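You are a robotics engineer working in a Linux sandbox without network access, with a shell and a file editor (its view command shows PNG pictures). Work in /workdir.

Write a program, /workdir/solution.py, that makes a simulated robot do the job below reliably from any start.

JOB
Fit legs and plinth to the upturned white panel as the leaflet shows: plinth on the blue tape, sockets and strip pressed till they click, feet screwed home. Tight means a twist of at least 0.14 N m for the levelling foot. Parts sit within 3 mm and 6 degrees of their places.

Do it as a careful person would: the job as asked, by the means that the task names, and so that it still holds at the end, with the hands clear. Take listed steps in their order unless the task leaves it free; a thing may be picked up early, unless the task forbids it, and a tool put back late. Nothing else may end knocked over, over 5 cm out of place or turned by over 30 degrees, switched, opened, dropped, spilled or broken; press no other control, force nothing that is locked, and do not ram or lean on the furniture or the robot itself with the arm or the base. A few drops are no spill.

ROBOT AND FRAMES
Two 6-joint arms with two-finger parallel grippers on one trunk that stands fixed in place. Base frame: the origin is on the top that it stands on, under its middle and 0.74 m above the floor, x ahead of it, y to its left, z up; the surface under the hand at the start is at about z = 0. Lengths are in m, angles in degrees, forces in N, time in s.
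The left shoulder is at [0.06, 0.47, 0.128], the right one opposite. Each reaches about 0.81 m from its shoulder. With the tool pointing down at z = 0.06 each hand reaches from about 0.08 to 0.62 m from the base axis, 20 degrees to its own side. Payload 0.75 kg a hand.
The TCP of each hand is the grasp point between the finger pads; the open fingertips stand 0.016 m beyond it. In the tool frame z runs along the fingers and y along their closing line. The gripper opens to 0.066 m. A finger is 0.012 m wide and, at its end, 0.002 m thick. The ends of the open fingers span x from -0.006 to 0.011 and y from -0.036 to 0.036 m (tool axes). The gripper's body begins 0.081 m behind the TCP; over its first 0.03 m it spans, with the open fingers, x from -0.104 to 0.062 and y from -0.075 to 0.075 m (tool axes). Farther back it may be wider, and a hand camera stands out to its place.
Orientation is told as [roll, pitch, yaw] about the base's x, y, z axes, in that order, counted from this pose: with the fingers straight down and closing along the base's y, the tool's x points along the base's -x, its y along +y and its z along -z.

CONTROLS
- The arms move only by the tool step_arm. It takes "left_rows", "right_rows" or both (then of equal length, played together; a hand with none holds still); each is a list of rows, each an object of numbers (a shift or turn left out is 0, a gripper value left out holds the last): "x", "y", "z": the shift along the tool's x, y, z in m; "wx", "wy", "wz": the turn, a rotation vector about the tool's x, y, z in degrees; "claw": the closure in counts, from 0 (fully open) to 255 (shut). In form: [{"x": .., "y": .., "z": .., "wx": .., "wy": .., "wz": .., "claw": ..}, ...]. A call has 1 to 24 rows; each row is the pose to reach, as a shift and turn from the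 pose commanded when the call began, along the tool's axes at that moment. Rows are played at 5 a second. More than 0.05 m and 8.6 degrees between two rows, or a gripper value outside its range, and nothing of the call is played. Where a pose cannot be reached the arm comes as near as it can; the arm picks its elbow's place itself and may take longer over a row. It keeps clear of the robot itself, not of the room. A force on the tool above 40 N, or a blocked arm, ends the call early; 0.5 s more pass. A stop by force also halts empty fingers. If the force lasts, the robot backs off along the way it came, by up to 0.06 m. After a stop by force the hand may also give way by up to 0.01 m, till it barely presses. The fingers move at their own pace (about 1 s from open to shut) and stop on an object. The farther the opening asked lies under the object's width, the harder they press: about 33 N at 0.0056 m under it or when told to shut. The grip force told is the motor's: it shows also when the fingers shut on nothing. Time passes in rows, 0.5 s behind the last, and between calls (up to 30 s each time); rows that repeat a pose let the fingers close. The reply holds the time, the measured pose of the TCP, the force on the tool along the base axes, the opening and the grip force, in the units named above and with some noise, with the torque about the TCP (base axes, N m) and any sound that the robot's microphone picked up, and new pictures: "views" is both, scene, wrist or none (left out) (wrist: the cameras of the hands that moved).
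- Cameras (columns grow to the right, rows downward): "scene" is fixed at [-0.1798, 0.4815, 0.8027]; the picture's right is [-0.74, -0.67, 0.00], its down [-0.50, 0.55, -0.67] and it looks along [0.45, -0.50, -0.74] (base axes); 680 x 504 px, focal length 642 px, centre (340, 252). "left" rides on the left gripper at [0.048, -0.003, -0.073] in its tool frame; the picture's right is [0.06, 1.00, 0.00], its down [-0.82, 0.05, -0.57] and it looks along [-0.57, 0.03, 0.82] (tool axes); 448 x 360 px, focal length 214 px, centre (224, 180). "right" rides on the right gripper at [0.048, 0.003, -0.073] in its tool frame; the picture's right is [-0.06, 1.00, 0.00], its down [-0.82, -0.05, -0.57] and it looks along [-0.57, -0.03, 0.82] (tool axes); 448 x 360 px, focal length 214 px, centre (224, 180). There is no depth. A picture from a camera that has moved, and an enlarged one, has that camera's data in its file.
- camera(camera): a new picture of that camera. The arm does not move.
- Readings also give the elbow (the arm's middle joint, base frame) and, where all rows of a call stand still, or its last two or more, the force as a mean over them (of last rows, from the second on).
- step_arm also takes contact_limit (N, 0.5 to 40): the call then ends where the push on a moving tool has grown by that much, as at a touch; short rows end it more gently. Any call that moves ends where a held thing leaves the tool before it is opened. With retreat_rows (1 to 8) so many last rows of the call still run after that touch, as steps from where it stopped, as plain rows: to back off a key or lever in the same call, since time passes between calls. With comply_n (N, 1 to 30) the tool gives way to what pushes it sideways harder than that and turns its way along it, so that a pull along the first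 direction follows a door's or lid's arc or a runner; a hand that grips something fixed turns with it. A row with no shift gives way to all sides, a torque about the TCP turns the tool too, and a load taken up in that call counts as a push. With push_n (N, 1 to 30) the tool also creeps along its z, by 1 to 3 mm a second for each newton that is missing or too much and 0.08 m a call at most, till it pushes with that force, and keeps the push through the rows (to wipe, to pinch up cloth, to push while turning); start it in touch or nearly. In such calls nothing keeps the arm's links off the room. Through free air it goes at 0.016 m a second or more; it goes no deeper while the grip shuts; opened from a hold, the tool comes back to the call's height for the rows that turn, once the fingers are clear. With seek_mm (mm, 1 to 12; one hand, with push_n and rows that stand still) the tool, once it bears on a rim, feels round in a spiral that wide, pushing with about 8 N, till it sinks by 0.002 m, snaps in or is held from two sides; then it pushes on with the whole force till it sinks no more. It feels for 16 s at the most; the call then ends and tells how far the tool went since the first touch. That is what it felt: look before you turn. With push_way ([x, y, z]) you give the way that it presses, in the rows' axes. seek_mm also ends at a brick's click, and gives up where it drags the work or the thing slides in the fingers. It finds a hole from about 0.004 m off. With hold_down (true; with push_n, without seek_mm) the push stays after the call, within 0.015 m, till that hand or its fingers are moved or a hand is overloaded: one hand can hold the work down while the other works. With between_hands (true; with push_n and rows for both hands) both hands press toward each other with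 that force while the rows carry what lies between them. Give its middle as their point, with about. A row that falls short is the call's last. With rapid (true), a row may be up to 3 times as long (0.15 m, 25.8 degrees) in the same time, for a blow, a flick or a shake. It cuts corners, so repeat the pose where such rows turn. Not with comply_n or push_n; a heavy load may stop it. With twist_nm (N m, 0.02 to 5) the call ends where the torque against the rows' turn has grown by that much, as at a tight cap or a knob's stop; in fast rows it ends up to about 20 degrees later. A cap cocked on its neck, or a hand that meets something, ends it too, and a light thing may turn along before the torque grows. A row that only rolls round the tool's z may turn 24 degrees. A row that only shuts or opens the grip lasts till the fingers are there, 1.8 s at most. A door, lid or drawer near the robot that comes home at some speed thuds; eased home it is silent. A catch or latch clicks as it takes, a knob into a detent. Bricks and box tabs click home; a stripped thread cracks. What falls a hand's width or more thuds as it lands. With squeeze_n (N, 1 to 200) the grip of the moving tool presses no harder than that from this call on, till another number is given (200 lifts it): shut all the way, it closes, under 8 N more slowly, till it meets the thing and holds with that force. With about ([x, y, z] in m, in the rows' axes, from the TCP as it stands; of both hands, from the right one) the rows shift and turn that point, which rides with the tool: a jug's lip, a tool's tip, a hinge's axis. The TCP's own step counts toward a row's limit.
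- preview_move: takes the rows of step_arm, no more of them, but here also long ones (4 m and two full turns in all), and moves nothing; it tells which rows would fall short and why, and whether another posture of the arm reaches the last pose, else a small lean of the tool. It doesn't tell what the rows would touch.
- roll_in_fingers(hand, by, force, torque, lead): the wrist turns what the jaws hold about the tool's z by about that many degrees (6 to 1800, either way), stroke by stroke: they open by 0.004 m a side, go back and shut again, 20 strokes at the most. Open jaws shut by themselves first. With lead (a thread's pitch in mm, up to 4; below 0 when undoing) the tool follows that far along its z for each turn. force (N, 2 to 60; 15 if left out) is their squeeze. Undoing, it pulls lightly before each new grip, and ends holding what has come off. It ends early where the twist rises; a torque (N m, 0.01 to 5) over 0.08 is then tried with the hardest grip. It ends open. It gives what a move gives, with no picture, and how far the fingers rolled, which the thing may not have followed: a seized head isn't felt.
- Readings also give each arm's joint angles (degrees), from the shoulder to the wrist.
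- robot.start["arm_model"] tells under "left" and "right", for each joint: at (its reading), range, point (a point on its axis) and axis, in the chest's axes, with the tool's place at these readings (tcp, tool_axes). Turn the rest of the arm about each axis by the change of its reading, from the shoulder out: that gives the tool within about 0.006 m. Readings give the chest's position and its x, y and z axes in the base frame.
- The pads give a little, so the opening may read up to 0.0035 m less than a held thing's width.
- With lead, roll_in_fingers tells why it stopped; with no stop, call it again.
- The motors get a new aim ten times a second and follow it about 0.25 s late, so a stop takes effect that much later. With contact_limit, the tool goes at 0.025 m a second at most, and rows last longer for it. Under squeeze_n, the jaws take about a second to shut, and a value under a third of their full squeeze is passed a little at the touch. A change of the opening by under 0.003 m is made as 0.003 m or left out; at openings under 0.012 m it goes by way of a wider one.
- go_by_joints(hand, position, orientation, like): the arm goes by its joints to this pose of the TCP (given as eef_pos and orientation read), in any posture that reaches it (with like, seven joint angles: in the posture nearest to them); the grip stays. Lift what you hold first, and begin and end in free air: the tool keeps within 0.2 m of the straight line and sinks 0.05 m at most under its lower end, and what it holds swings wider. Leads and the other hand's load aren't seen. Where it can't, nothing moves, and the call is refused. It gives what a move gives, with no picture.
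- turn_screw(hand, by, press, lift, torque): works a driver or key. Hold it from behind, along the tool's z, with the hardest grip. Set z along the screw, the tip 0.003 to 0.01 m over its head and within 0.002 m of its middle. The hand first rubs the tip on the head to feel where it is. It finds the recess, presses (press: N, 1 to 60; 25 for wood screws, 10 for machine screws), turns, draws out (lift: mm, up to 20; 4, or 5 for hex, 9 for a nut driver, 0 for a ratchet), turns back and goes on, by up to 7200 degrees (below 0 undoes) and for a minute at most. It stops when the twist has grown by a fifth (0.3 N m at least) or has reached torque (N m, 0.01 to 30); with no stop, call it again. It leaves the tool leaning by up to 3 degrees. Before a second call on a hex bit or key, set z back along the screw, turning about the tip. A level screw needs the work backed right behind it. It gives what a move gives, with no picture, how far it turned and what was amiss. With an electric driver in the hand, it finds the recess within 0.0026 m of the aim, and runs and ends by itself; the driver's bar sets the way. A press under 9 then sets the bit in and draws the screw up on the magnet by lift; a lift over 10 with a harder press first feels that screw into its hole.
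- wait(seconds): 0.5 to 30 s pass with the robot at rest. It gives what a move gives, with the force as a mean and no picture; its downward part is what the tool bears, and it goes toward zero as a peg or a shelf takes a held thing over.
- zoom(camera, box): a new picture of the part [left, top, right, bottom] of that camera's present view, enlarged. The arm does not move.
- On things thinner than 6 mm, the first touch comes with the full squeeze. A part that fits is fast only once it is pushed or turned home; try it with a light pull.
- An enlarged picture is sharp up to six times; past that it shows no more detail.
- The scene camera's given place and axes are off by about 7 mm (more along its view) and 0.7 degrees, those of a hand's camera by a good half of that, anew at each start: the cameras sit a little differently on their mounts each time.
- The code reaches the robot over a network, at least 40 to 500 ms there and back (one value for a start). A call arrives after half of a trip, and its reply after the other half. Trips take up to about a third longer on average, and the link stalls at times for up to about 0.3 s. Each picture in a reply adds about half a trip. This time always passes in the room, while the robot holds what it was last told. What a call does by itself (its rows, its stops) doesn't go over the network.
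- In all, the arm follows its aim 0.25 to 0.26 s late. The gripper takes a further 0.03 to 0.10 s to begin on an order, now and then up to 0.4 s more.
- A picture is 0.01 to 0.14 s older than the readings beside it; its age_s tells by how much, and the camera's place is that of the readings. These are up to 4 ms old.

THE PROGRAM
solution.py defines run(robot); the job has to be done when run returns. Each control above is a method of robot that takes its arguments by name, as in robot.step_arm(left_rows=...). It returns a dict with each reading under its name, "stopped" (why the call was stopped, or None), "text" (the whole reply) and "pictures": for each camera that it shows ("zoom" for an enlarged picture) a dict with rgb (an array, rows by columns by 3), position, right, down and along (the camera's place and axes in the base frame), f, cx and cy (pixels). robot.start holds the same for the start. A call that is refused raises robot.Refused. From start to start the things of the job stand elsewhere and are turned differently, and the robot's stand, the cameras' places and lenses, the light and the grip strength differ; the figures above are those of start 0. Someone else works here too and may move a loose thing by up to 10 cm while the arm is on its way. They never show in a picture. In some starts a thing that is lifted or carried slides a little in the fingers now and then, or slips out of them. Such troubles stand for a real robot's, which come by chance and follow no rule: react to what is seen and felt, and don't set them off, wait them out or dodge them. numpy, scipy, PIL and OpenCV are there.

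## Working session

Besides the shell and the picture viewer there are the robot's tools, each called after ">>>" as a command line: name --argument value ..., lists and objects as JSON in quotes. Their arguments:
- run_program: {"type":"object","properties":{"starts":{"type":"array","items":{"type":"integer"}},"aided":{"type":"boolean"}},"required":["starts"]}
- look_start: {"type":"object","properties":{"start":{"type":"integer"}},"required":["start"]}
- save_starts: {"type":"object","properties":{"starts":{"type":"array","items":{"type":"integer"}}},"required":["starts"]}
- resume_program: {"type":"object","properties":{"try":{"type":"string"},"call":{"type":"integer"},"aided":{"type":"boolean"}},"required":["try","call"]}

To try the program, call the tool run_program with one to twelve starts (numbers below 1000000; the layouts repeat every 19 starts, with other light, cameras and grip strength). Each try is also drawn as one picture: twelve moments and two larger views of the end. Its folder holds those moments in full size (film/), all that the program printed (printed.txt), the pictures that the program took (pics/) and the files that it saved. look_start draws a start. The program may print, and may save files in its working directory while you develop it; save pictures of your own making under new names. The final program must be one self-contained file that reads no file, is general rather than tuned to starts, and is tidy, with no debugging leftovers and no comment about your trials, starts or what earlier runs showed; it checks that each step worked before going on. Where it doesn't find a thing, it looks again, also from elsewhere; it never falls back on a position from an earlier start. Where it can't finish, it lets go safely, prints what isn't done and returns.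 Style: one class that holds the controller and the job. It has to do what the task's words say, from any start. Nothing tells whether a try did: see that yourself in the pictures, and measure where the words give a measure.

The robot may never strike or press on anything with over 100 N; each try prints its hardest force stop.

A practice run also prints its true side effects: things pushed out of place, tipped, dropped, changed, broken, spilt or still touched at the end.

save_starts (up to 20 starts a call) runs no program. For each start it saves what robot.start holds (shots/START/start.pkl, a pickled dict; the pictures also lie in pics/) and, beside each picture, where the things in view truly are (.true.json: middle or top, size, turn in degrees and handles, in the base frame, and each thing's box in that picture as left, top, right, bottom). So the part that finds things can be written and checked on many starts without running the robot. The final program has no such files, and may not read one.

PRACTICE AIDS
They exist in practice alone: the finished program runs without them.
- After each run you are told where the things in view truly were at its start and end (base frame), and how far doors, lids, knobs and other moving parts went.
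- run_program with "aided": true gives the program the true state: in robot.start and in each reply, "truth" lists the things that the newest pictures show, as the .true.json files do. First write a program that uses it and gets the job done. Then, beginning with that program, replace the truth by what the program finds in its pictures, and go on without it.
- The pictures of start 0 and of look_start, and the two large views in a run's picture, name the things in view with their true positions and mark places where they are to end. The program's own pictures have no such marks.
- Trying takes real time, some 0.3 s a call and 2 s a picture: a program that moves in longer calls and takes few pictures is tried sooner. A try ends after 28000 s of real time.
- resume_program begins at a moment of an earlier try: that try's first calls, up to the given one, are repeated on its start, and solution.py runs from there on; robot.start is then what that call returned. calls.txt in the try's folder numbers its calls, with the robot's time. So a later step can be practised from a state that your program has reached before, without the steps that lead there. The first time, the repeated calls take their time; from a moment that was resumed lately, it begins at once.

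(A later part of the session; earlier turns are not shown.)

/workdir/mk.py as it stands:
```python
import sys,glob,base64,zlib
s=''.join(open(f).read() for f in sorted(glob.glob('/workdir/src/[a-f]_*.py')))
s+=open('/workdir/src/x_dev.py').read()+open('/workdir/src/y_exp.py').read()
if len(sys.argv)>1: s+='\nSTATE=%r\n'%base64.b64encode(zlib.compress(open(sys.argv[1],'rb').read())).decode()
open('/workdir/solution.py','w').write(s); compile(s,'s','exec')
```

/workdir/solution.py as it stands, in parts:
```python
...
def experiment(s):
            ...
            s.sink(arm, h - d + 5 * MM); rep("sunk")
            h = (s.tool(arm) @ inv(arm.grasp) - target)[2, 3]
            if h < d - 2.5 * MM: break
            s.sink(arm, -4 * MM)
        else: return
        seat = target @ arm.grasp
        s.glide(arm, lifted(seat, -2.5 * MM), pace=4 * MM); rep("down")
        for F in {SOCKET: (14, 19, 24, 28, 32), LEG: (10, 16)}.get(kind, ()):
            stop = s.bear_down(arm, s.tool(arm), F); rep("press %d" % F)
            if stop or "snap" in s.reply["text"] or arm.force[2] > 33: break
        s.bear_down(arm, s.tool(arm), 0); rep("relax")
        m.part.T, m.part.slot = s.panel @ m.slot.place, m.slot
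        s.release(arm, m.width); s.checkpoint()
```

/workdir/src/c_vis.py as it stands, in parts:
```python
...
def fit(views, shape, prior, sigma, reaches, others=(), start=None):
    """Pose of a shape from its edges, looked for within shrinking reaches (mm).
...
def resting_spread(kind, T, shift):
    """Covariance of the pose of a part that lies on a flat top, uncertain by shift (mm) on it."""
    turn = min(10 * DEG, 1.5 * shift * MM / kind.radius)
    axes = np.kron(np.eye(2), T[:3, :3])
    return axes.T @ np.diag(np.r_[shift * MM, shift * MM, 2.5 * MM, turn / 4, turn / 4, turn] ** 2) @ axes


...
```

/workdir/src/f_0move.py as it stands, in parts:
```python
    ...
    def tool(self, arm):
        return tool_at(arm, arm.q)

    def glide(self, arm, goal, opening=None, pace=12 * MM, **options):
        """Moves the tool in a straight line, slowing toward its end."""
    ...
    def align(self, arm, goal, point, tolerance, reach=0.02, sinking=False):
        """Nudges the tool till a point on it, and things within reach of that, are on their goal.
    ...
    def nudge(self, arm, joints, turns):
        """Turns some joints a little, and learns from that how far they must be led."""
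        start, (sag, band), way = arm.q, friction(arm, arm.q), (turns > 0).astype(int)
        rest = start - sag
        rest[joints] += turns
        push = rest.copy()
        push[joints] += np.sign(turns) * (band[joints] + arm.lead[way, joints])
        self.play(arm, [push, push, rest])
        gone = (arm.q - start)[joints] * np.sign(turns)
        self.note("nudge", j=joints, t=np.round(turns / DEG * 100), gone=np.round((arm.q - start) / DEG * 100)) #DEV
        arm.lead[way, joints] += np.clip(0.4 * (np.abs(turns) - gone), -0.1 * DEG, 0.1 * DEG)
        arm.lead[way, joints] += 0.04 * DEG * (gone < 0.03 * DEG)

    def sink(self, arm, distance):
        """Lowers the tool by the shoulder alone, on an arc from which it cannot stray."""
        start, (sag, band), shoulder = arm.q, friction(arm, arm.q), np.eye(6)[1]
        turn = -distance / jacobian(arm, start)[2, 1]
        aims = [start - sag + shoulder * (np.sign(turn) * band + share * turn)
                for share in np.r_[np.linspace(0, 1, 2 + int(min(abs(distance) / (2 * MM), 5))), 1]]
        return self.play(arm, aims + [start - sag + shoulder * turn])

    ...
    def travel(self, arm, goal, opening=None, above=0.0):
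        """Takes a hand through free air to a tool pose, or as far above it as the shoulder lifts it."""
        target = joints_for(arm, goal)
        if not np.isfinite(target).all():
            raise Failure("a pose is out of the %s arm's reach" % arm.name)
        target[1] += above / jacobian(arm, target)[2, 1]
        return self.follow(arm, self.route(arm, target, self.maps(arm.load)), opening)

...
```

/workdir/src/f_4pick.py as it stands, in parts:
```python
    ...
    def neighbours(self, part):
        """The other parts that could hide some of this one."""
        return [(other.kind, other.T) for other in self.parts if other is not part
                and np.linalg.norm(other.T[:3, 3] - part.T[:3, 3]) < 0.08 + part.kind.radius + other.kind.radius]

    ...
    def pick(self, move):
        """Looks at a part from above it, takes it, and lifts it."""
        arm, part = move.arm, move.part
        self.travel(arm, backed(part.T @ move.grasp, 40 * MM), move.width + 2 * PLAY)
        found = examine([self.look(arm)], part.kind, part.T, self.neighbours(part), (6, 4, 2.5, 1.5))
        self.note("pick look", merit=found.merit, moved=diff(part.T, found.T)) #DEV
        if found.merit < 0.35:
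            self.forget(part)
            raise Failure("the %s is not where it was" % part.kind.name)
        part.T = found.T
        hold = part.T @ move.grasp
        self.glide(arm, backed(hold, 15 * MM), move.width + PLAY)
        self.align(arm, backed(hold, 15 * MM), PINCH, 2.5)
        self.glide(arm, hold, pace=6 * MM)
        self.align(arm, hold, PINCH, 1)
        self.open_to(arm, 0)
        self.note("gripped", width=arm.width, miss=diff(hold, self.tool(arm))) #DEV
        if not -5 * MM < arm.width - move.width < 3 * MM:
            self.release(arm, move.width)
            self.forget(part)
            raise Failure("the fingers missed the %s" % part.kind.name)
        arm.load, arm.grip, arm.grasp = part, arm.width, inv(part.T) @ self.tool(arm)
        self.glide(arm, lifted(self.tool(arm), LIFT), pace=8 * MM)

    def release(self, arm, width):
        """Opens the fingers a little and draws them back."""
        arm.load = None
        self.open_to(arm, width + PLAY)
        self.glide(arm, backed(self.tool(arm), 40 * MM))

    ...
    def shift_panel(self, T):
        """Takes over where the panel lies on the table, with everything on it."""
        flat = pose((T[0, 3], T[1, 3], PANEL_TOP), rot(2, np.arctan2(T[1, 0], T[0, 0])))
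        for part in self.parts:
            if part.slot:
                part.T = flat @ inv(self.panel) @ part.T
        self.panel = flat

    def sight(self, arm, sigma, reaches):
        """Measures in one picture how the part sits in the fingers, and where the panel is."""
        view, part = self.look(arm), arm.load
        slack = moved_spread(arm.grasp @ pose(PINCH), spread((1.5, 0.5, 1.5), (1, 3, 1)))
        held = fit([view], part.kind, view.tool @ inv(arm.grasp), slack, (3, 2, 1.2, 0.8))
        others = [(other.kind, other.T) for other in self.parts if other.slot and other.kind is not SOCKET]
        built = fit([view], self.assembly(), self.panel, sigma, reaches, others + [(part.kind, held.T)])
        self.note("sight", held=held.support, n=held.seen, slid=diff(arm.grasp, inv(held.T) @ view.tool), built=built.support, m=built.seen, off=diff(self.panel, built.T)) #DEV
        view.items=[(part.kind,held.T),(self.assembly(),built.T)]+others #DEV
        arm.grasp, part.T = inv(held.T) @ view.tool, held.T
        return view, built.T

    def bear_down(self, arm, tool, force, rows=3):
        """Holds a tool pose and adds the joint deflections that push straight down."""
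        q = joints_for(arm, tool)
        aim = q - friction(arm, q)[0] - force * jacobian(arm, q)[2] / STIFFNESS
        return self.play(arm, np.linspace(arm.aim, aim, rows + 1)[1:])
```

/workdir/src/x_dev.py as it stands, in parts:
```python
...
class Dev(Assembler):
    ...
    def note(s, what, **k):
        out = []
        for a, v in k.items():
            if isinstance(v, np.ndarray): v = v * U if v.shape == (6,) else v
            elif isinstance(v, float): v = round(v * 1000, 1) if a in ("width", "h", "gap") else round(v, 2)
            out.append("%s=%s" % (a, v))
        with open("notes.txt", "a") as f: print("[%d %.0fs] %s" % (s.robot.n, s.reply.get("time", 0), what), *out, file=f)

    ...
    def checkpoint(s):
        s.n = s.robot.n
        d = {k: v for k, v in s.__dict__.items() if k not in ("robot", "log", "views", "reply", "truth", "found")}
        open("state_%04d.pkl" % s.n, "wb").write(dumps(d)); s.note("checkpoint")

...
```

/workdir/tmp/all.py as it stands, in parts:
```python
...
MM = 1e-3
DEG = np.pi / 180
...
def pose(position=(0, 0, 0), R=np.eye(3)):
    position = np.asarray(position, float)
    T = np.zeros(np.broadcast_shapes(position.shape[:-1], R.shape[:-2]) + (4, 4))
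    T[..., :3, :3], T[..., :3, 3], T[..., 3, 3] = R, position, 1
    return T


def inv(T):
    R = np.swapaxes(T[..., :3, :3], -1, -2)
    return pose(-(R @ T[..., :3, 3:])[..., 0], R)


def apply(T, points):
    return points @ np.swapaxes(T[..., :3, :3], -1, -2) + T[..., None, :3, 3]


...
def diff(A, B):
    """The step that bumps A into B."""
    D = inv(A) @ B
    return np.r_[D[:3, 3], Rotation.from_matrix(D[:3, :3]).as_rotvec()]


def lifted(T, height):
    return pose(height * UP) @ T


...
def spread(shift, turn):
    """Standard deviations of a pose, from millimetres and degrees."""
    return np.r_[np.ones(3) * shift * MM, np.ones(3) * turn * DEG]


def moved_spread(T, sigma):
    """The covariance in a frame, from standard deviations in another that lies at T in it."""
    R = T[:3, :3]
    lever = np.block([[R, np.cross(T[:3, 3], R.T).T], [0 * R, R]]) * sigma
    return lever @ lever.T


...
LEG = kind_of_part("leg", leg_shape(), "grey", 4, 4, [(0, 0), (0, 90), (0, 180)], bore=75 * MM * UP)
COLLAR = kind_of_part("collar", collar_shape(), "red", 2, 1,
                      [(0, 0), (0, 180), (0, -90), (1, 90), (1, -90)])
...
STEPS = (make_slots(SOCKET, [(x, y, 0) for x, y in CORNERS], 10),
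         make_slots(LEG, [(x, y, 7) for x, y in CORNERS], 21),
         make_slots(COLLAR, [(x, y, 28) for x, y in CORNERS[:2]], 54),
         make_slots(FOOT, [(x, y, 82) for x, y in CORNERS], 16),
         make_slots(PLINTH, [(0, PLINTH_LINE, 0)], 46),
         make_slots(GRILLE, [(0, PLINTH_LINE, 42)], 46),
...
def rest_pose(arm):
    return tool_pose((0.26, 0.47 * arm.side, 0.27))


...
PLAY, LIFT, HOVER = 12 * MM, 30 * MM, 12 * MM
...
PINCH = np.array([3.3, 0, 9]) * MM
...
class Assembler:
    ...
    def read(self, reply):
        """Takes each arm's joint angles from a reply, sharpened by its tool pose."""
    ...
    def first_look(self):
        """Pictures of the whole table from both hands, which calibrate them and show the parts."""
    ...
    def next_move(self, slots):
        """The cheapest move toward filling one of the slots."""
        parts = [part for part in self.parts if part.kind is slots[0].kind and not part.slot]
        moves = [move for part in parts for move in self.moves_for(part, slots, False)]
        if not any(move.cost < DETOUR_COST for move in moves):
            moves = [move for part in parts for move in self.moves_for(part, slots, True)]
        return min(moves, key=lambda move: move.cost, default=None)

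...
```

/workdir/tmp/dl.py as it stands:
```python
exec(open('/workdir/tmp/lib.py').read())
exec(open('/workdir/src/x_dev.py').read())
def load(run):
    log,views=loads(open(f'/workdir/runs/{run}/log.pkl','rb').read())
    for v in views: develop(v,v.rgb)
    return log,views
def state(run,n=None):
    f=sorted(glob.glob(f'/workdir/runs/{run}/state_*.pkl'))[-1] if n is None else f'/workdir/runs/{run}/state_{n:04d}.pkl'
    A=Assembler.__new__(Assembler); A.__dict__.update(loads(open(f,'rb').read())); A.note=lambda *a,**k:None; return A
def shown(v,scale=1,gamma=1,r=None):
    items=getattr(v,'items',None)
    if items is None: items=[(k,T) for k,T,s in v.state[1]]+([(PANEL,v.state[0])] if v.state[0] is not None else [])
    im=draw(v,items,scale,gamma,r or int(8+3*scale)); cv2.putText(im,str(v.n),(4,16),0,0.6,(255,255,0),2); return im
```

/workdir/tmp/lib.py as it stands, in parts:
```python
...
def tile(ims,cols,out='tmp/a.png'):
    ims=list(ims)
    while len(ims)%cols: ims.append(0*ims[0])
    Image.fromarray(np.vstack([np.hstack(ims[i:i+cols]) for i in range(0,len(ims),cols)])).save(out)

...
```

```bash
cd /workdir && python3 - <<'E'
import re
def sub(f,a,b):
    s=open(f).read(); assert s.count(a)==1,(f,a,s.count(a)); open(f,'w').write(s.replace(a,b))
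sub('src/f_0move.py','''        aims = [start - sag + shoulder * (np.sign(turn) * band + share * turn)
                for share in np.r_[np.linspace(0, 1, 2 + int(min(abs(distance) / (2 * MM), 5))), 1]]
''','''        aims = [start - sag + shoulder * (np.sign(turn) * (band + 0.2 * DEG) + share * turn)
                for share in np.r_[np.linspace(0, 1, 2 + int(min(abs(distance) / (2 * MM), 5))), 1, 1]]
''')
sub('src/f_0move.py','''        self.note("nudge", j=joints, t=np.round(turns / DEG * 100), gone=np.round((arm.q - start) / DEG * 100)) #DEV
''','')
sub('src/c_vis.py','2.5 * MM, turn / 4, turn / 4, turn] ** 2)','2.5 * MM, 0.4 * DEG, 0.4 * DEG, turn] ** 2)')
sub('src/f_4pick.py','''        arm.load, arm.grip, arm.grasp = part, arm.width, inv(part.T) @ self.tool(arm)
''','''        arm.load, arm.grip = part, arm.width
        arm.grasp = arm.taken = inv(part.T) @ self.tool(arm)
''')
sub('src/f_4pick.py','''        slack = moved_spread(arm.grasp @ pose(PINCH), spread((1.5, 0.5, 1.5), (1, 3, 1)))
        held = fit([view], part.kind, view.tool @ inv(arm.grasp), slack, (3, 2, 1.2, 0.8))
''','''        slack = moved_spread(arm.grasp @ pose(PINCH), spread((1.5, 0.5, 1.5), (1, 3, 1)))
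        loose = fit([view], part.kind, view.tool @ inv(arm.taken), slack, (3, 2, 1.2, 0.8)) #DEV
        slack = moved_spread(arm.grasp @ pose(PINCH), spread((1, 0.5, 0.5), (0.4, 0.2, 1)))
        held = fit([view], part.kind, view.tool @ inv(arm.taken), slack, (3, 2, 1.2, 0.8))
''')
sub('src/f_4pick.py','slid=diff(arm.grasp, inv(held.T) @ view.tool), built','slid=diff(arm.taken, inv(held.T) @ view.tool), loose=diff(arm.taken, inv(loose.T) @ view.tool), built')
E
cat > src/y_exp.py <<'E'


def experiment(s):
    if s.panel is None:
        s.first_look(); s.note("parts", n=len(s.parts), p=" ".join("%s %.2f" % (p.kind.name, p.merit) for p in s.parts)); s.checkpoint()
    for step in STEPS[:3]:
      for tries in range(8):
        slots = [x for x in step if not any(p.slot is x for p in s.parts)]
        if not slots: break
        m = s.next_move(slots); arm = m.arm; kind = m.part.kind
        s.note("MOVE " + kind.name, cost=float(m.cost), arm=arm.name, at=m.part.T[:3, 3] * 1000, to=m.target[:3, 3] * 1000, stop=m.slot is None)
        for o in s.arms.values():
            if o is not arm and np.linalg.norm(diff(s.tool(o), rest_pose(o))[:3]) > 0.03: s.travel(o, rest_pose(o))
        s.pick(m)
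        def rep(w): s.note(w, at=(s.tool(arm) @ inv(arm.grasp) - target)[:3, 3] * 1000, F=arm.force, width=arm.width)
        def height(): return (s.tool(arm) @ inv(arm.grasp) - target)[2, 3]
        if m.slot is None:
            target = m.target
            s.travel(arm, lifted(target, HOVER) @ arm.grasp); s.sight(arm, spread(0.7, 0.15), (2, 1))
            s.glide(arm, lifted(target, 3 * MM) @ arm.grasp); s.align(arm, lifted(target, 3 * MM) @ arm.grasp, PINCH, 1.5); s.sink(arm, height() + MM); rep("set")
            m.part.T = target; s.release(arm, m.width); s.checkpoint(); continue
        d = m.slot.depth
        s.travel(arm, lifted(m.target, d + HOVER) @ arm.grasp, above=0.05)
        view, panel = s.sight(arm, spread((3, 3, 0.5), (0.1, 0.1, 1)), (6, 4, 2.5, 1.5, 1)); s.shift_panel(panel)
        target = s.panel @ m.slot.place @ m.turn
        def host(view):
            if kind is not COLLAR: return 0
            leg = min((p for p in s.parts if p.slot and p.kind is LEG), key=lambda p: np.linalg.norm(p.T[:3, 3] - target[:3, 3]))
            f = fit([view], LEG, leg.T, spread(0.5, 1), (3, 2, 1.2, 0.8), s.neighbours(leg)); view.items.append((LEG, f.T))
            top = (apply(f.T, LEG.bore[None]) - apply(leg.T, LEG.bore[None]))[0]
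            s.note("leg", sup=f.support, n=f.seen, d=diff(leg.T, f.T), top=top * 1000)
            return top * [1, 1, 0]
        host(view)
        s.glide(arm, lifted(target, d + 5 * MM) @ arm.grasp, pace=8 * MM)
        for attempt in range(4):
            view, panel = s.sight(arm, spread(0.7, 0.15), (2, 1.5, 1))
            target = panel @ m.slot.place @ m.turn
            if kind is COLLAR: target = pose(host(view)) @ s.panel @ m.slot.place @ m.turn
            s.align(arm, lifted(target, d) @ arm.grasp, inv(arm.grasp)[:3, 3], 0.35 if kind is COLLAR else 0.6, kind.radius, True); rep("hover")
            for over in (4, 6):
                s.sink(arm, height() - d + over * MM); rep("sunk")
                if height() < d - 3 * MM: break
            else:
                s.sink(arm, -4 * MM); continue
            break
        else: return
        seat = target @ arm.grasp
        s.glide(arm, lifted(seat, -2.5 * MM), pace=5 * MM); rep("down")
        for F in {"socket": (14, 19, 24, 28, 32), "leg": (10, 16)}.get(kind.name, ()):
            stop = s.bear_down(arm, s.tool(arm), F); rep("press %d" % F)
            if stop or "snap" in s.reply["text"] or arm.force[2] > 33: break
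        s.bear_down(arm, s.tool(arm), 0); rep("relax")
        m.part.T, m.part.slot = s.panel @ m.slot.place, m.slot
        s.release(arm, m.width); s.checkpoint()
E
python3 mk.py
```

```text
(no output)
```

>>> run_program --starts '[1,2,18]' --aided true

```text
start 1: the program ran to its end; ended at 521 s after 307 calls; force stops 0; side effects: none; picture: runs/016_start1/film.png
truly, at the start (base frame, m): slim unit floor panel middle [0.309, -0.052, 0.009], turned -177.0 degrees; square leg middle [0.303, 0.183, 0.06], turned -91.0 degrees; square leg middle [0.302, -0.243, 0.06], turned -92.0 degrees; square leg middle [0.304, 0.267, 0.06], turned -91.0 degrees; square leg middle [0.298, -0.327, 0.06], turned -92.0 degrees; red plinth collar middle [0.445, -0.249, 0.031], turned -92.0 degrees; red plinth collar middle [0.442, -0.333, 0.031], turned -92.0 degrees; notched green plinth middle [0.329, -0.418, 0.066], turned -2.0 degrees; vent grille middle [0.448, 0.223, 0.045], turned -91.0 degrees; leg socket middle [0.192, 0.126, 0.018], turned 155.0 degrees; levelling foot middle [0.375, 0.129, 0.014], turned 160.0 degrees; leg socket middle [0.167, -0.244, 0.018], turned -110.0 degrees; levelling foot middle [0.372, -0.246, 0.021], turned -92.0 degrees; leg socket middle [0.234, 0.268, 0.031], turned -91.0 degrees; levelling foot middle [0.374, 0.266, 0.021], turned -91.0 degrees; leg socket middle [0.228, -0.324, 0.031], turned -92.0 degrees
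truly, at the end (base frame, m): slim unit floor panel middle [0.308, -0.053, 0.009], turned -178.0 degrees; square leg middle [0.401, -0.119, 0.064], turned 92.0 degrees; square leg middle [0.221, -0.127, 0.064], turned -87.0 degrees; square leg middle [0.395, 0.021, 0.064], turned -178.0 degrees; square leg middle [0.215, 0.013, 0.064], turned 2.0 degrees; red plinth collar middle [0.214, 0.02, 0.055], turned -178.0 degrees; red plinth collar middle [0.395, 0.028, 0.055], turned -178.0 degrees; notched green plinth middle [0.329, -0.418, 0.066], turned -2.0 degrees; leg socket middle [0.401, -0.119, 0.027], turned -178.0 degrees; leg socket middle [0.395, 0.021, 0.027], turned -177.0 degrees; levelling foot middle [0.372, -0.246, 0.021], turned -92.0 degrees; leg socket middle [0.215, 0.013, 0.027], turned -178.0 degrees; leg socket middle [0.221, -0.126, 0.027], turned -178.0 degrees; levelling foot middle [0.368, -0.33, 0.021], turned -92.0 degrees; plinth sealing strip middle [0.34, 0.361, 0.041], turned -1.0 degrees; leaflet middle [0.623, -0.053, 0.133], turned -90.0 degrees

start 2: the program ran to its end; ended at 544 s after 321 calls; force stops 0; side effects: none; picture: runs/016_start2/film.png
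truly, at the start (base frame, m): slim unit floor panel middle [0.358, 0.01, 0.009], turned 90.0 degrees; square leg middle [0.3, 0.229, 0.06], turned -89.0 degrees; square leg middle [0.307, -0.181, 0.06], turned -89.0 degrees; square leg middle [0.298, 0.313, 0.06], turned -89.0 degrees; square leg middle [0.308, -0.265, 0.06], turned -89.0 degrees; red plinth collar middle [0.451, -0.18, 0.031], turned -89.0 degrees; red plinth collar middle [0.452, -0.264, 0.031], turned -89.0 degrees; notched green plinth middle [0.344, -0.355, 0.066], turned 1.0 degrees; vent grille middle [0.444, 0.274, 0.045], turned -89.0 degrees; leg socket middle [0.23, 0.227, 0.031], turned -89.0 degrees; levelling foot middle [0.37, 0.23, 0.021], turned -89.0 degrees; leg socket middle [0.237, -0.182, 0.031], turned -89.0 degrees; levelling foot middle [0.377, -0.181, 0.021], turned -89.0 degrees; leg socket middle [0.228, 0.311, 0.031], turned -89.0 degrees; levelling foot middle [0.368, 0.314, 0.021], turned -89.0 degrees; leg socket middle [0.238, -0.266, 0.031], turned -89.0 degrees
truly, at the end (base frame, m): slim unit floor panel middle [0.358, 0.012, 0.009], turned 90.0 degrees; square leg middle [0.288, 0.102, 0.064], turned -91.0 degrees; square leg middle [0.288, -0.078, 0.064], turned -90.0 degrees; square leg middle [0.427, 0.102, 0.064], turned 180.0 degrees; square leg middle [0.427, -0.078, 0.064], turned 0.0 degrees; red plinth collar middle [0.433, -0.078, 0.055], turned 90.0 degrees; red plinth collar middle [0.433, 0.102, 0.055], turned 90.0 degrees; notched green plinth middle [0.344, -0.355, 0.066], turned 1.0 degrees; vent grille middle [0.444, 0.274, 0.045], turned -89.0 degrees; leg socket middle [0.288, 0.102, 0.027], turned -90.0 degrees; levelling foot middle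 [0.37, 0.23, 0.021], turned -89.0 degrees; leg socket middle [0.428, -0.078, 0.027], turned -90.0 degrees; levelling foot middle [0.377, -0.181, 0.021], turned -89.0 degrees; leg socket middle [0.428, 0.102, 0.027], turned -90.0 degrees; levelling foot middle [0.368, 0.314, 0.021], turned -89.0 degrees; leg socket middle [0.288, -0.078, 0.027], turned -91.0 degrees

start 18: the program ran to its end; ended at 297 s after 186 calls; force stops 0; side effects: leg socket3 is still touched; picture: runs/016_start18/film.png
truly, at the start (base frame, m): slim unit floor panel middle [0.348, -0.021, 0.009], turned -90.0 degrees; square leg middle [0.315, 0.172, 0.06], turned -90.0 degrees; square leg middle [0.315, -0.232, 0.06], turned -90.0 degrees; square leg middle [0.315, 0.256, 0.06], turned -90.0 degrees; square leg middle [0.315, -0.316, 0.06], turned -90.0 degrees; red plinth collar middle [0.458, -0.232, 0.031], turned -90.0 degrees; red plinth collar middle [0.458, -0.316, 0.031], turned -90.0 degrees; notched green plinth middle [0.35, -0.406, 0.066], turned 0.0 degrees; vent grille middle [0.46, 0.214, 0.045], turned -90.0 degrees; leg socket middle [0.245, 0.172, 0.031], turned -90.0 degrees; levelling foot middle [0.385, 0.172, 0.021], turned -90.0 degrees; leg socket middle [0.173, -0.269, 0.018], turned 124.0 degrees; levelling foot middle [0.385, -0.232, 0.021], turned -90.0 degrees; leg socket middle [0.245, 0.256, 0.031], turned -90.0 degrees; levelling foot middle [0.385, 0.256, 0.021], turned -90.0 degrees; leg socket middle [0.167, -0.327, 0.019], turned -137.0 degrees
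truly, at the end (base frame, m): slim unit floor panel middle [0.347, -0.019, 0.009], turned -90.0 degrees; square leg middle [0.315, 0.172, 0.06], turned -90.0 degrees; square leg middle [0.315, -0.232, 0.06], turned -90.0 degrees; square leg middle [0.315, 0.256, 0.06], turned -90.0 degrees; square leg middle [0.315, -0.316, 0.06], turned -90.0 degrees; red plinth collar middle [0.458, -0.232, 0.031], turned -90.0 degrees; red plinth collar middle [0.458, -0.316, 0.031], turned -90.0 degrees; notched green plinth middle [0.35, -0.406, 0.066], turned 0.0 degrees; vent grille middle [0.46, 0.214, 0.045], turned -90.0 degrees; leg socket middle [0.276, 0.071, 0.027], turned -90.0 degrees; levelling foot middle [0.385, 0.172, 0.021], turned -90.0 degrees; leg socket middle [0.278, -0.109, 0.027], turned 91.0 degrees; levelling foot middle [0.385, -0.232, 0.021], turned -90.0 degrees; leg socket middle [0.416, 0.072, 0.027], turned -90.0 degrees; levelling foot middle [0.385, 0.256, 0.021], turned -90.0 degrees; leg socket middle [0.416, -0.107, 0.042], turned 90.0 degrees
```

```bash
cd /workdir && grep -v checkpoint runs/016_start18/notes.txt | cut -c1-200 | tail -62
```

```text
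[95 137s] sunk at=[0.4 1.4 2.6] F=[ 2.1 -1.5 -0.5] width=34.8
[96 138s] down at=[ 0.7  0.7 -0.1] F=[ 4.7 -5.8  4.8] width=34.8
[97 140s] press 14 at=[ 0.5  1.2 -0.5] F=[ 7.2 -8.5 15.8] width=34.8
[98 141s] press 19 at=[ 0.5  1.3 -0.8] F=[  7.  -11.7  19.5] width=34.8
[99 142s] step_arm stop=None text=['heard: snap']
[99 142s] press 24 at=[ 0.5  1.6 -1.8] F=[  8.4 -11.6  20.9] width=34.8
[100 143s] relax at=[ 0.4  1.9 -1.4] F=[-0.6  2.6 -2.2] width=34.8
[102 147s] MOVE socket cost=0.31 arm=left at=[243.1 175.5  21.5] to=[277.   72.9  18. ] stop=False
[104 150s] pick look merit=0.84 moved=[ 0.5 -0.9 -1.1 -0.1 -0.  -0.3]
[108 157s] gripped width=34.8 miss=[ 0.3  0.7 -0.7  0.2 -0.2 -0. ]
[111 162s] sight held=0.73 n=189 slid=[ 0.5 -0.6  0.3  0.   0.   0.2] loose=[ 0.4 -0.6  0.4  0.   0.2  0.2] built=0.77 m=277 off=[-1.4 -0.5 -0.1 -0.  -0.   0.3]
[113 165s] sight held=0.77 n=189 slid=[ 0.6 -0.6  0.3  0.1 -0.   0.2] loose=[ 0.7 -0.6  0.4  0.2 -0.7  0.2] built=0.79 m=309 off=[ 0.1  0.1 -0.3 -0.  -0.   0. ]
[115 168s] align miss=0.45 nudges=2
[115 168s] hover at=[ 0.2 -1.2 14.9] F=[ 2.  -4.4  0. ] width=34.8
[116 170s] sunk at=[1.1 0.6 7.8] F=[ 0.8  0.1 -0.3] width=34.8
[117 172s] sunk at=[0.9 1.  4.3] F=[ 1.3 -3.   0.8] width=34.8
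[118 174s] down at=[1.  0.2 0. ] F=[ 1.1 -1.7  5.6] width=34.8
[119 175s] press 14 at=[ 0.8  0.5 -0.3] F=[ 4.8 -7.8 14.5] width=34.8
[120 176s] step_arm stop=None text=['heard: snap']
[120 176s] press 19 at=[ 0.2  1.  -1.3] F=[  7.5 -11.9  17.4] width=34.8
[121 177s] relax at=[ 0.4  1.2 -1.1] F=[-1.3  0.4 -1.9] width=34.8
[123 181s] MOVE socket cost=1.76 arm=right at=[ 179.6 -263.5    9.9] to=[ 277.8 -106.1   18. ] stop=False
[126 188s] pick look merit=0.71 moved=[ 0.3  0.3 -1.3  0.   0.5  0.4]
[130 195s] gripped width=34.8 miss=[-0.4  0.6 -1.1 -0.3  0.2 -0.2]
[133 201s] sight held=0.76 n=133 slid=[ 0.  -1.1  0.2  0.   0.  -0.1] loose=[-0.  -1.1  0.4  0.   0.3 -0.1] built=0.82 m=244 off=[-0.4 -1.3  0.4 -0.   0.  -0.1]
[135 204s] sight held=0.84 n=133 slid=[ 0.  -1.1  0.3 -0.   0.  -0.1] loose=[-0.  -1.1  0.4 -0.   0.3 -0.1] built=0.99 m=53 off=[ 0.   0.5 -0.   0.   0.   0. ]
[135 204s] align miss=0.42 nudges=0
[135 204s] hover at=[ 0.7  0.4 13.6] F=[-0.1  0.1 -0.5] width=34.8
[136 207s] sunk at=[-0.5 -0.7  4.7] F=[ 1.5  2.2 -0.2] width=34.8
[137 208s] down at=[0.4 0.1 0. ] F=[ 0.4 -1.9  5.3] width=34.8
[138 210s] step_arm stop=None text=['heard: snap']
[138 210s] press 14 at=[ 2.1 -0.9 -1.2] F=[-4.6  4.2 17.9] width=34.8
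[139 211s] relax at=[ 2.1 -0.9 -1.3] F=[2.5 3.  2.8] width=34.8
[141 214s] MOVE socket cost=10.09 arm=right at=[ 175.9 -330.5   19. ] to=[303.6 -59.6  28.3] stop=True
[143 221s] pick look merit=0.57 moved=[ 0.1 -1.3 -0.9  0.1  0.6  0.1]
[147 228s] gripped width=34.8 miss=[-0.5 -0.1 -0.  -0.2  0.1  0.1]
[150 235s] sight held=0.8 n=122 slid=[-0.6 -0.1 -0.4  0.   0.  -0.7] loose=[-0.5 -0.1 -0.5  0.   0.2 -0.6] built=0.55 m=308 off=[-0.   0.3  0.2  0.  -0.   0. ]
[152 239s] set at=[ 0.3 -1.3 -1.1] F=[-0.7 -1.4 -2.2] width=34.8
[154 242s] MOVE socket cost=1.26 arm=right at=[303.6 -59.6  28.3] to=[ 416.4 -104.4   18. ] stop=False
[156 246s] pick look merit=0.78 moved=[-0.4  0.4 -2.2  0.1  0.1  0.3]
[159 251s] gripped width=34.8 miss=[-0.7  0.2  0.8  0.  -0.2 -0.1]
[162 257s] sight held=0.57 n=191 slid=[-0.9 -0.5 -0.4  0.1 -0.   0.1] loose=[-0.7 -0.5 -0.8  0.1 -0.8  0.2] built=0.82 m=84 off=[-0.6  1.2  0.2  0.  -0.   0.5]
[164 261s] sight held=0.62 n=191 slid=[-0.8 -0.5 -0.5  0.   0.   0.1] loose=[-0.8 -0.5 -0.5  0.   0.6 -0.1] built=1.0 m=9 off=[ 0.1  0.   0.   0.  -0.  -0. ]
[167 265s] align miss=0.24 nudges=3
[167 265s] hover at=[ 0.3  0.7 14. ] F=[ 2.6  3.4 -0.3] width=34.8
[168 267s] sunk at=[-0.3 -0.2  9.1] F=[-1.  -0.7  0.7] width=34.8
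[169 269s] sunk at=[-0.5 -0.2  9.1] F=[-2.7 -2.7  0.1] width=34.8
[171 271s] sight held=0.6 n=191 slid=[-0.8 -0.5 -0.5  0.   0.   0.1] loose=[-0.8 -0.5 -0.6  0.1  0.2  0.1] built=1.0 m=10 off=[-0.  0. -0.  0.  0. -0.]
[172 273s] align miss=0.47 nudges=1
[172 273s] hover at=[ 0.3  0.9 15.5] F=[2.2 1.8 0.7] width=34.8
[173 275s] sunk at=[-0.6 -0.1  9. ] F=[ 0.7 -0.2  2.9] width=34.8
[174 277s] sunk at=[-0.6  0.4  9. ] F=[-1.8 -3.5 -0.9] width=34.8
[176 280s] sight held=0.57 n=191 slid=[-0.8 -0.5 -0.5  0.  -0.   0.1] loose=[-0.8 -0.5 -0.6  0.1  0.   0.1] built=1.0 m=10 off=[ 0.1  0.   0.   0.  -0.  -0. ]
[177 281s] align miss=0.38 nudges=1
[177 281s] hover at=[ 0.4  0.9 15.4] F=[2.9 3.8 0.4] width=34.8
[178 283s] sunk at=[-0.7 -0.4  8.9] F=[0.  0.1 0.4] width=34.8
[179 285s] sunk at=[-0.9 -0.3  8.9] F=[-2.6 -3.   0.5] width=34.8
[181 287s] sight held=0.6 n=191 slid=[-0.8 -0.5 -0.5  0.1  0.  -0. ] loose=[-0.8 -0.3  0.5 -0.1  3.  -0.7] built=1.0 m=10 off=[ 0. -0.  0.  0. -0. -0.]
[183 290s] align miss=0.3 nudges=2
[183 290s] hover at=[ 0.9  1.  16.1] F=[3.4 3.1 0.6] width=34.8
[184 293s] sunk at=[-0.2  0.   9. ] F=[1.8 2.7 4.8] width=34.8
[185 295s] sunk at=[-0.1  0.1  9.1] F=[-2.5 -2.8 -0.4] width=34.8
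```

View /workdir/runs/016_start18/film.png

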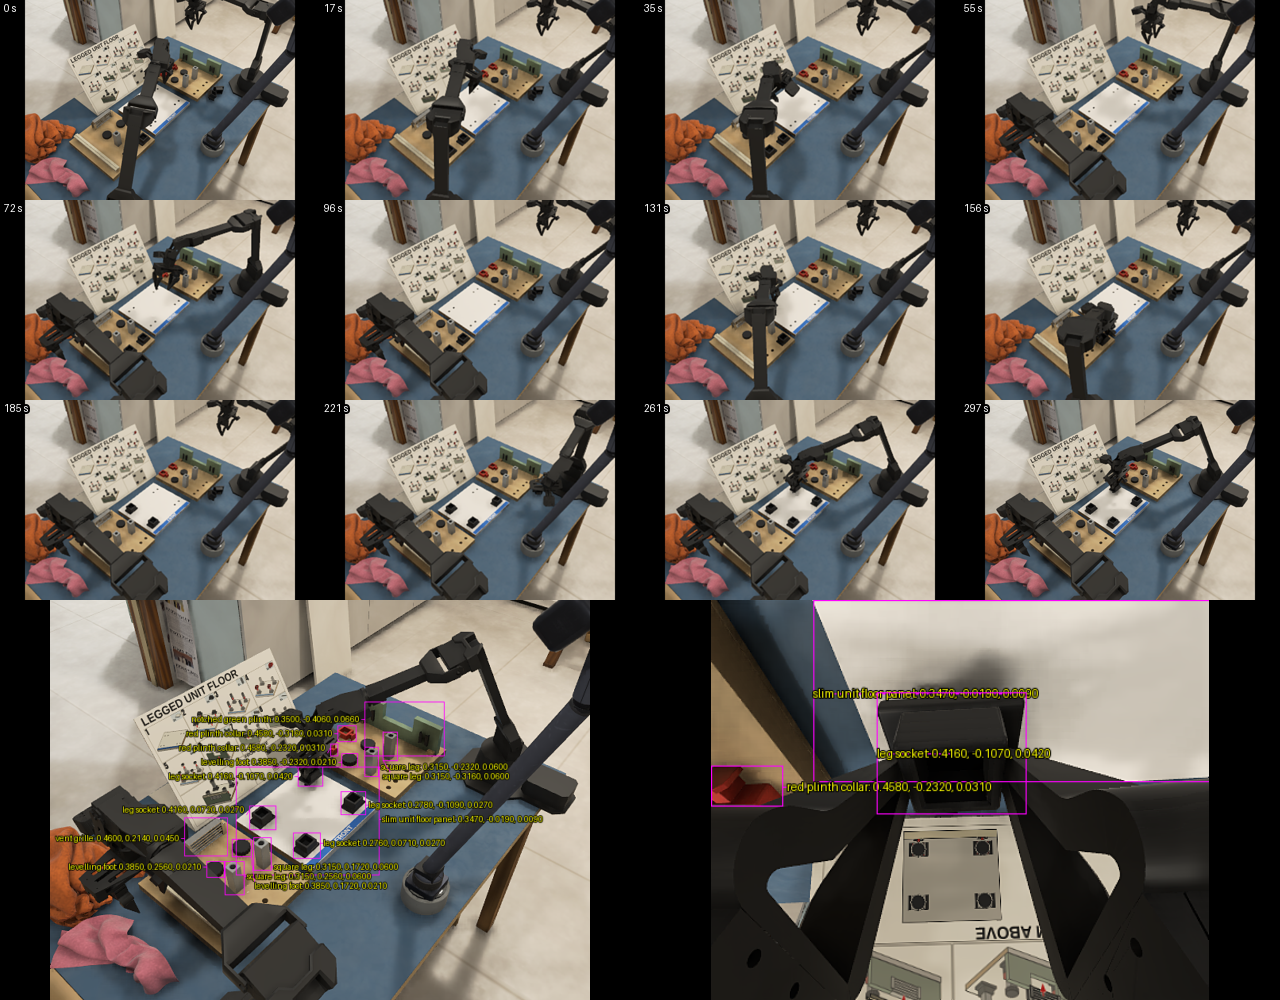

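```bash
cd /workdir && export OMP_NUM_THREADS=1 OPENBLAS_NUM_THREADS=1 && cat > tmp/v.py <<'E'
exec(open('tmp/dl.py').read())
run=sys.argv[1]; log,views=load(run); ns=[int(a) for a in sys.argv[3:]]; sc=float(sys.argv[2])
vs=[v for v in views if v.n in ns]
tile([shown(v,sc,0.7) for v in vs],min(len(vs),2 if sc>1.2 else 3))
E
python3 tmp/v.py 016_start18 1.5 156 162 164 150; grep -v checkpoint runs/016_start2/notes.txt | cut -c1-190 | tail -64
```

```text
[204 327s] pick look merit=0.82 moved=[-0.5  1.3 -1.9 -0.1 -0.   0.6]
[207 332s] gripped width=23.1 miss=[-0.5 -0.5  0.4 -0.1 -0.1 -0.1]
[210 336s] sight held=0.84 n=89 slid=[-0.1 -0.3 -0.4  0.2 -0.  -0. ] loose=[ 0.3 -0.2 -1.1  0.4 -0.5 -0.3] built=0.67 m=636 off=[-0.2 -0.2  0.1  0.   0.  -0.1]
[212 340s] sight held=0.85 n=88 slid=[-0.7 -0.4 -0.3  0.1 -0.  -0.3] loose=[-0.1 -0.3 -0.9  0.4 -0.4 -0.2] built=0.7 m=535 off=[-0.2 -0.   0.1  0.   0.   0. ]
[213 341s] align miss=0.54 nudges=1
[213 341s] hover at=[ 1.   0.7 26.7] F=[ 1.1  0.2 -0.1] width=23.1
[214 343s] sunk at=[ 0.5 -0.8 17. ] F=[-0.5 -1.9 -2. ] width=23.1
[215 346s] down at=[-0.5  0.9 -1.5] F=[-0.6 -0.1  0.5] width=23.1
[216 347s] press 10 at=[-0.4  0.9 -1.5] F=[ 1.4  2.9 11.7] width=23.1
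[217 348s] press 16 at=[-0.5  0.7 -1.5] F=[ 4.3  5.9 16.9] width=23.1
[218 349s] relax at=[-0.5  0.9 -1.6] F=[-1.2 -1.3 -1.3] width=23.1
[220 352s] MOVE leg cost=0.03 arm=left at=[296.9 315.6  21.6] to=[428.2 104.6  25. ] stop=False
[223 361s] pick look merit=0.69 moved=[ 0.4 -0.6 -0.9 -0.   0.  -0.1]
[226 366s] gripped width=22.9 miss=[-0.6 -0.3 -0.8  0.1  0.   0.1]
[230 374s] sight held=0.76 n=76 slid=[-0.2  0.2 -0.1  0.  -0.1 -0.2] loose=[ 0.7  0.2 -1.4 -0.3 -0.6 -0. ] built=0.6 m=602 off=[-0.1  0.1 -0.1 -0.   0.  -0. ]
[232 378s] sight held=0.71 n=77 slid=[-0.3  0.1 -0.2 -0.  -0.  -0. ] loose=[ 0.1  0.3 -0.9 -0.2 -0.3 -0.1] built=0.64 m=494 off=[ 0.2  0.4  0.1 -0.1 -0.   0. ]
[233 379s] align miss=0.5 nudges=1
[233 379s] hover at=[ 0.5 -0.2 21.5] F=[ 3.1 -3.9  1.2] width=22.9
[234 381s] sunk at=[-0.1  0.6 17.3] F=[ 4.8 -3.8  2. ] width=22.9
[235 383s] down at=[ 0.5 -0.3 -0.5] F=[ 0.7 -0.7  0.5] width=22.9
[236 384s] press 10 at=[ 0.5 -0.3 -0.7] F=[ 2.4 -3.7  9.2] width=22.9
[237 386s] press 16 at=[ 0.5 -0.2 -0.7] F=[ 2.8 -4.3 13.3] width=22.9
[238 387s] relax at=[ 0.5 -0.2 -0.5] F=[ 3.9 -3.7  0.3] width=22.9
[240 390s] MOVE leg cost=0.03 arm=right at=[ 311.3 -262.5   21.1] to=[428.7 -75.6  25. ] stop=False
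[243 398s] pick look merit=0.83 moved=[ 0.3 -0.5 -1.   0.2 -0.   1.1]
[246 403s] gripped width=23.1 miss=[ 0.1 -0.1  1.  -0.1 -0.1 -0. ]
[249 411s] sight held=0.79 n=89 slid=[ 0.2 -0.4 -0.2  0.   0.   0. ] loose=[ 1.3 -0.5 -1.2 -0.1 -0.8 -0.2] built=0.67 m=529 off=[ 0.4 -0.2  0.1 -0.  -0.   0.1]
[251 414s] sight held=0.83 n=90 slid=[ 0.1 -0.5 -0.1  0.  -0.   0. ] loose=[ 0.6 -0.6 -0.7 -0.2 -0.3 -0. ] built=0.73 m=469 off=[-0.   0.   0.1 -0.1 -0.   0. ]
[253 417s] align miss=0.47 nudges=2
[253 417s] hover at=[ 0.1  0.7 24.1] F=[6.6 6.8 1.4] width=23.1
[254 419s] sunk at=[-0.7 -0.5 15.9] F=[-0.9 -0.3 -1.1] width=23.1
[255 421s] down at=[-0.8  0.2 -1.3] F=[6.2 7.2 6.9] width=23.1
[256 422s] press 10 at=[-0.7  0.2 -1.3] F=[ 7.5  6.1 10.8] width=23.1
[257 424s] press 16 at=[-0.8  0.1 -1.2] F=[ 3.2  3.5 16.6] width=23.1
[258 425s] relax at=[-0.9  0.2 -1.1] F=[2.5 2.8 0.8] width=23.1
[260 428s] MOVE collar cost=1.01 arm=right at=[ 459.7 -175.6   22.1] to=[429.1 -75.1  46. ] stop=False
[262 432s] pick look merit=0.89 moved=[ 0.1 -1.5 -2.9  0.   0.1 -0.3]
[265 437s] gripped width=34.9 miss=[ 0.3  0.  -0.2 -0.1  0.2 -0.2]
[269 446s] sight held=0.79 n=182 slid=[ 0.1 -0.7  0.4 -0.   0.1  0.5] loose=[-0.  -0.7  0.4 -0.1  0.7  0.5] built=0.75 m=349 off=[-0.1  0.5  0.3 -0.  -0.  -0.1]
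[269 446s] leg sup=0.84 n=49 d=[ 0.  -0.2 -0.   1.   0.1 -0. ] top=[ 1.4  0.2 -0. ]
[271 450s] sight held=0.81 n=181 slid=[ 0.1 -0.7  0.5 -0.1  0.1  0.4] loose=[-0.1 -0.8  0.6 -0.3  0.7  0.3] built=0.77 m=182 off=[ 0.1  0.   0.3 -0.1 -0.1 -0.1]
[271 450s] leg sup=0.72 n=51 d=[-0.  -0.2 -0.1  0.6  0.1  0.1] top=[ 1.   0.1 -0.1]
[277 457s] align miss=0.52 nudges=6
[277 457s] hover at=[ 0.3 -0.2 59. ] F=[ 0.2  0.2 -0.5] width=34.9
[278 460s] sunk at=[-0.9 -0.8 44.9] F=[ 3.1  2.3 -0.5] width=34.9
[279 464s] down at=[ 0.4  0.3 -2.2] F=[3.4 3.1 2.4] width=34.9
[280 465s] relax at=[ 0.4  0.3 -2.1] F=[-0.7 -0.7 -0.9] width=34.9
[282 468s] MOVE collar cost=7.01 arm=right at=[ 461.4 -259.8   21.5] to=[351.5  14.5  18. ] stop=True
[284 472s] pick look merit=0.92 moved=[ 0.4  0.5 -1.8  0.  -0.1 -0.2]
[287 477s] gripped width=34.9 miss=[ 0.3 -0.1 -0.  -0.1  0.1 -0.2]
[291 489s] sight held=0.79 n=185 slid=[ 0.1 -0.5 -0.1 -0.1 -0.   0. ] loose=[-0.  -0.6  0.9 -0.1  1.2  0.2] built=0.85 m=26 off=[-0.   0.2 -0.1 -0.   0.   0. ]
[293 493s] set at=[ 0.6 -1.2  1.3] F=[1.7 2.7 0.3] width=34.9
[295 496s] MOVE collar cost=0.45 arm=left at=[351.5  14.5  18. ] to=[427.8 104.8  46. ] stop=False
[299 509s] pick look merit=0.84 moved=[ 0.7 -3.1 -2.4  0.1  0.   0.5]
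[303 515s] gripped width=34.9 miss=[-0.3 -0.1 -0.6  0.3  0.1  0. ]
[306 520s] sight held=0.77 n=186 slid=[ 0.1  0.3  0.3 -0.1  0.  -0. ] loose=[ 0.   0.3  0.4 -0.3  0.1 -0. ] built=0.71 m=250 off=[-0.6  0.1 -0.  -0.   0.   0.2]
[306 520s] leg sup=0.47 n=32 d=[ 0.  -0.1  0.   0.3  0.  -0.1] top=[0.5 0.1 0. ]
[308 524s] sight held=0.8 n=183 slid=[ 0.   0.2  0.3  0.1  0.  -0.3] loose=[-0.1  0.3  0.4  0.6  0.4 -0.3] built=0.83 m=161 off=[ 0.2 -0.4 -0.  -0.   0.   0. ]
[308 524s] leg sup=0.56 n=32 d=[ 0.  -0.   0.   0.2  0.2 -0.1] top=[0.4 0.3 0. ]
[316 533s] align miss=0.52 nudges=8
[316 533s] hover at=[ 0.2 -0.3 52.2] F=[ 0.  -0.4 -1. ] width=34.9
[317 535s] sunk at=[ 0.4 -0.  50.8] F=[ 5.2 -3.7  2.4] width=34.9
[318 539s] down at=[ 0.1  1.  -1.7] F=[-1.   0.2 -0.5] width=34.9
[319 540s] relax at=[ 0.2  0.9 -1.6] F=[-1.6  2.6 -2.4] width=34.9
```

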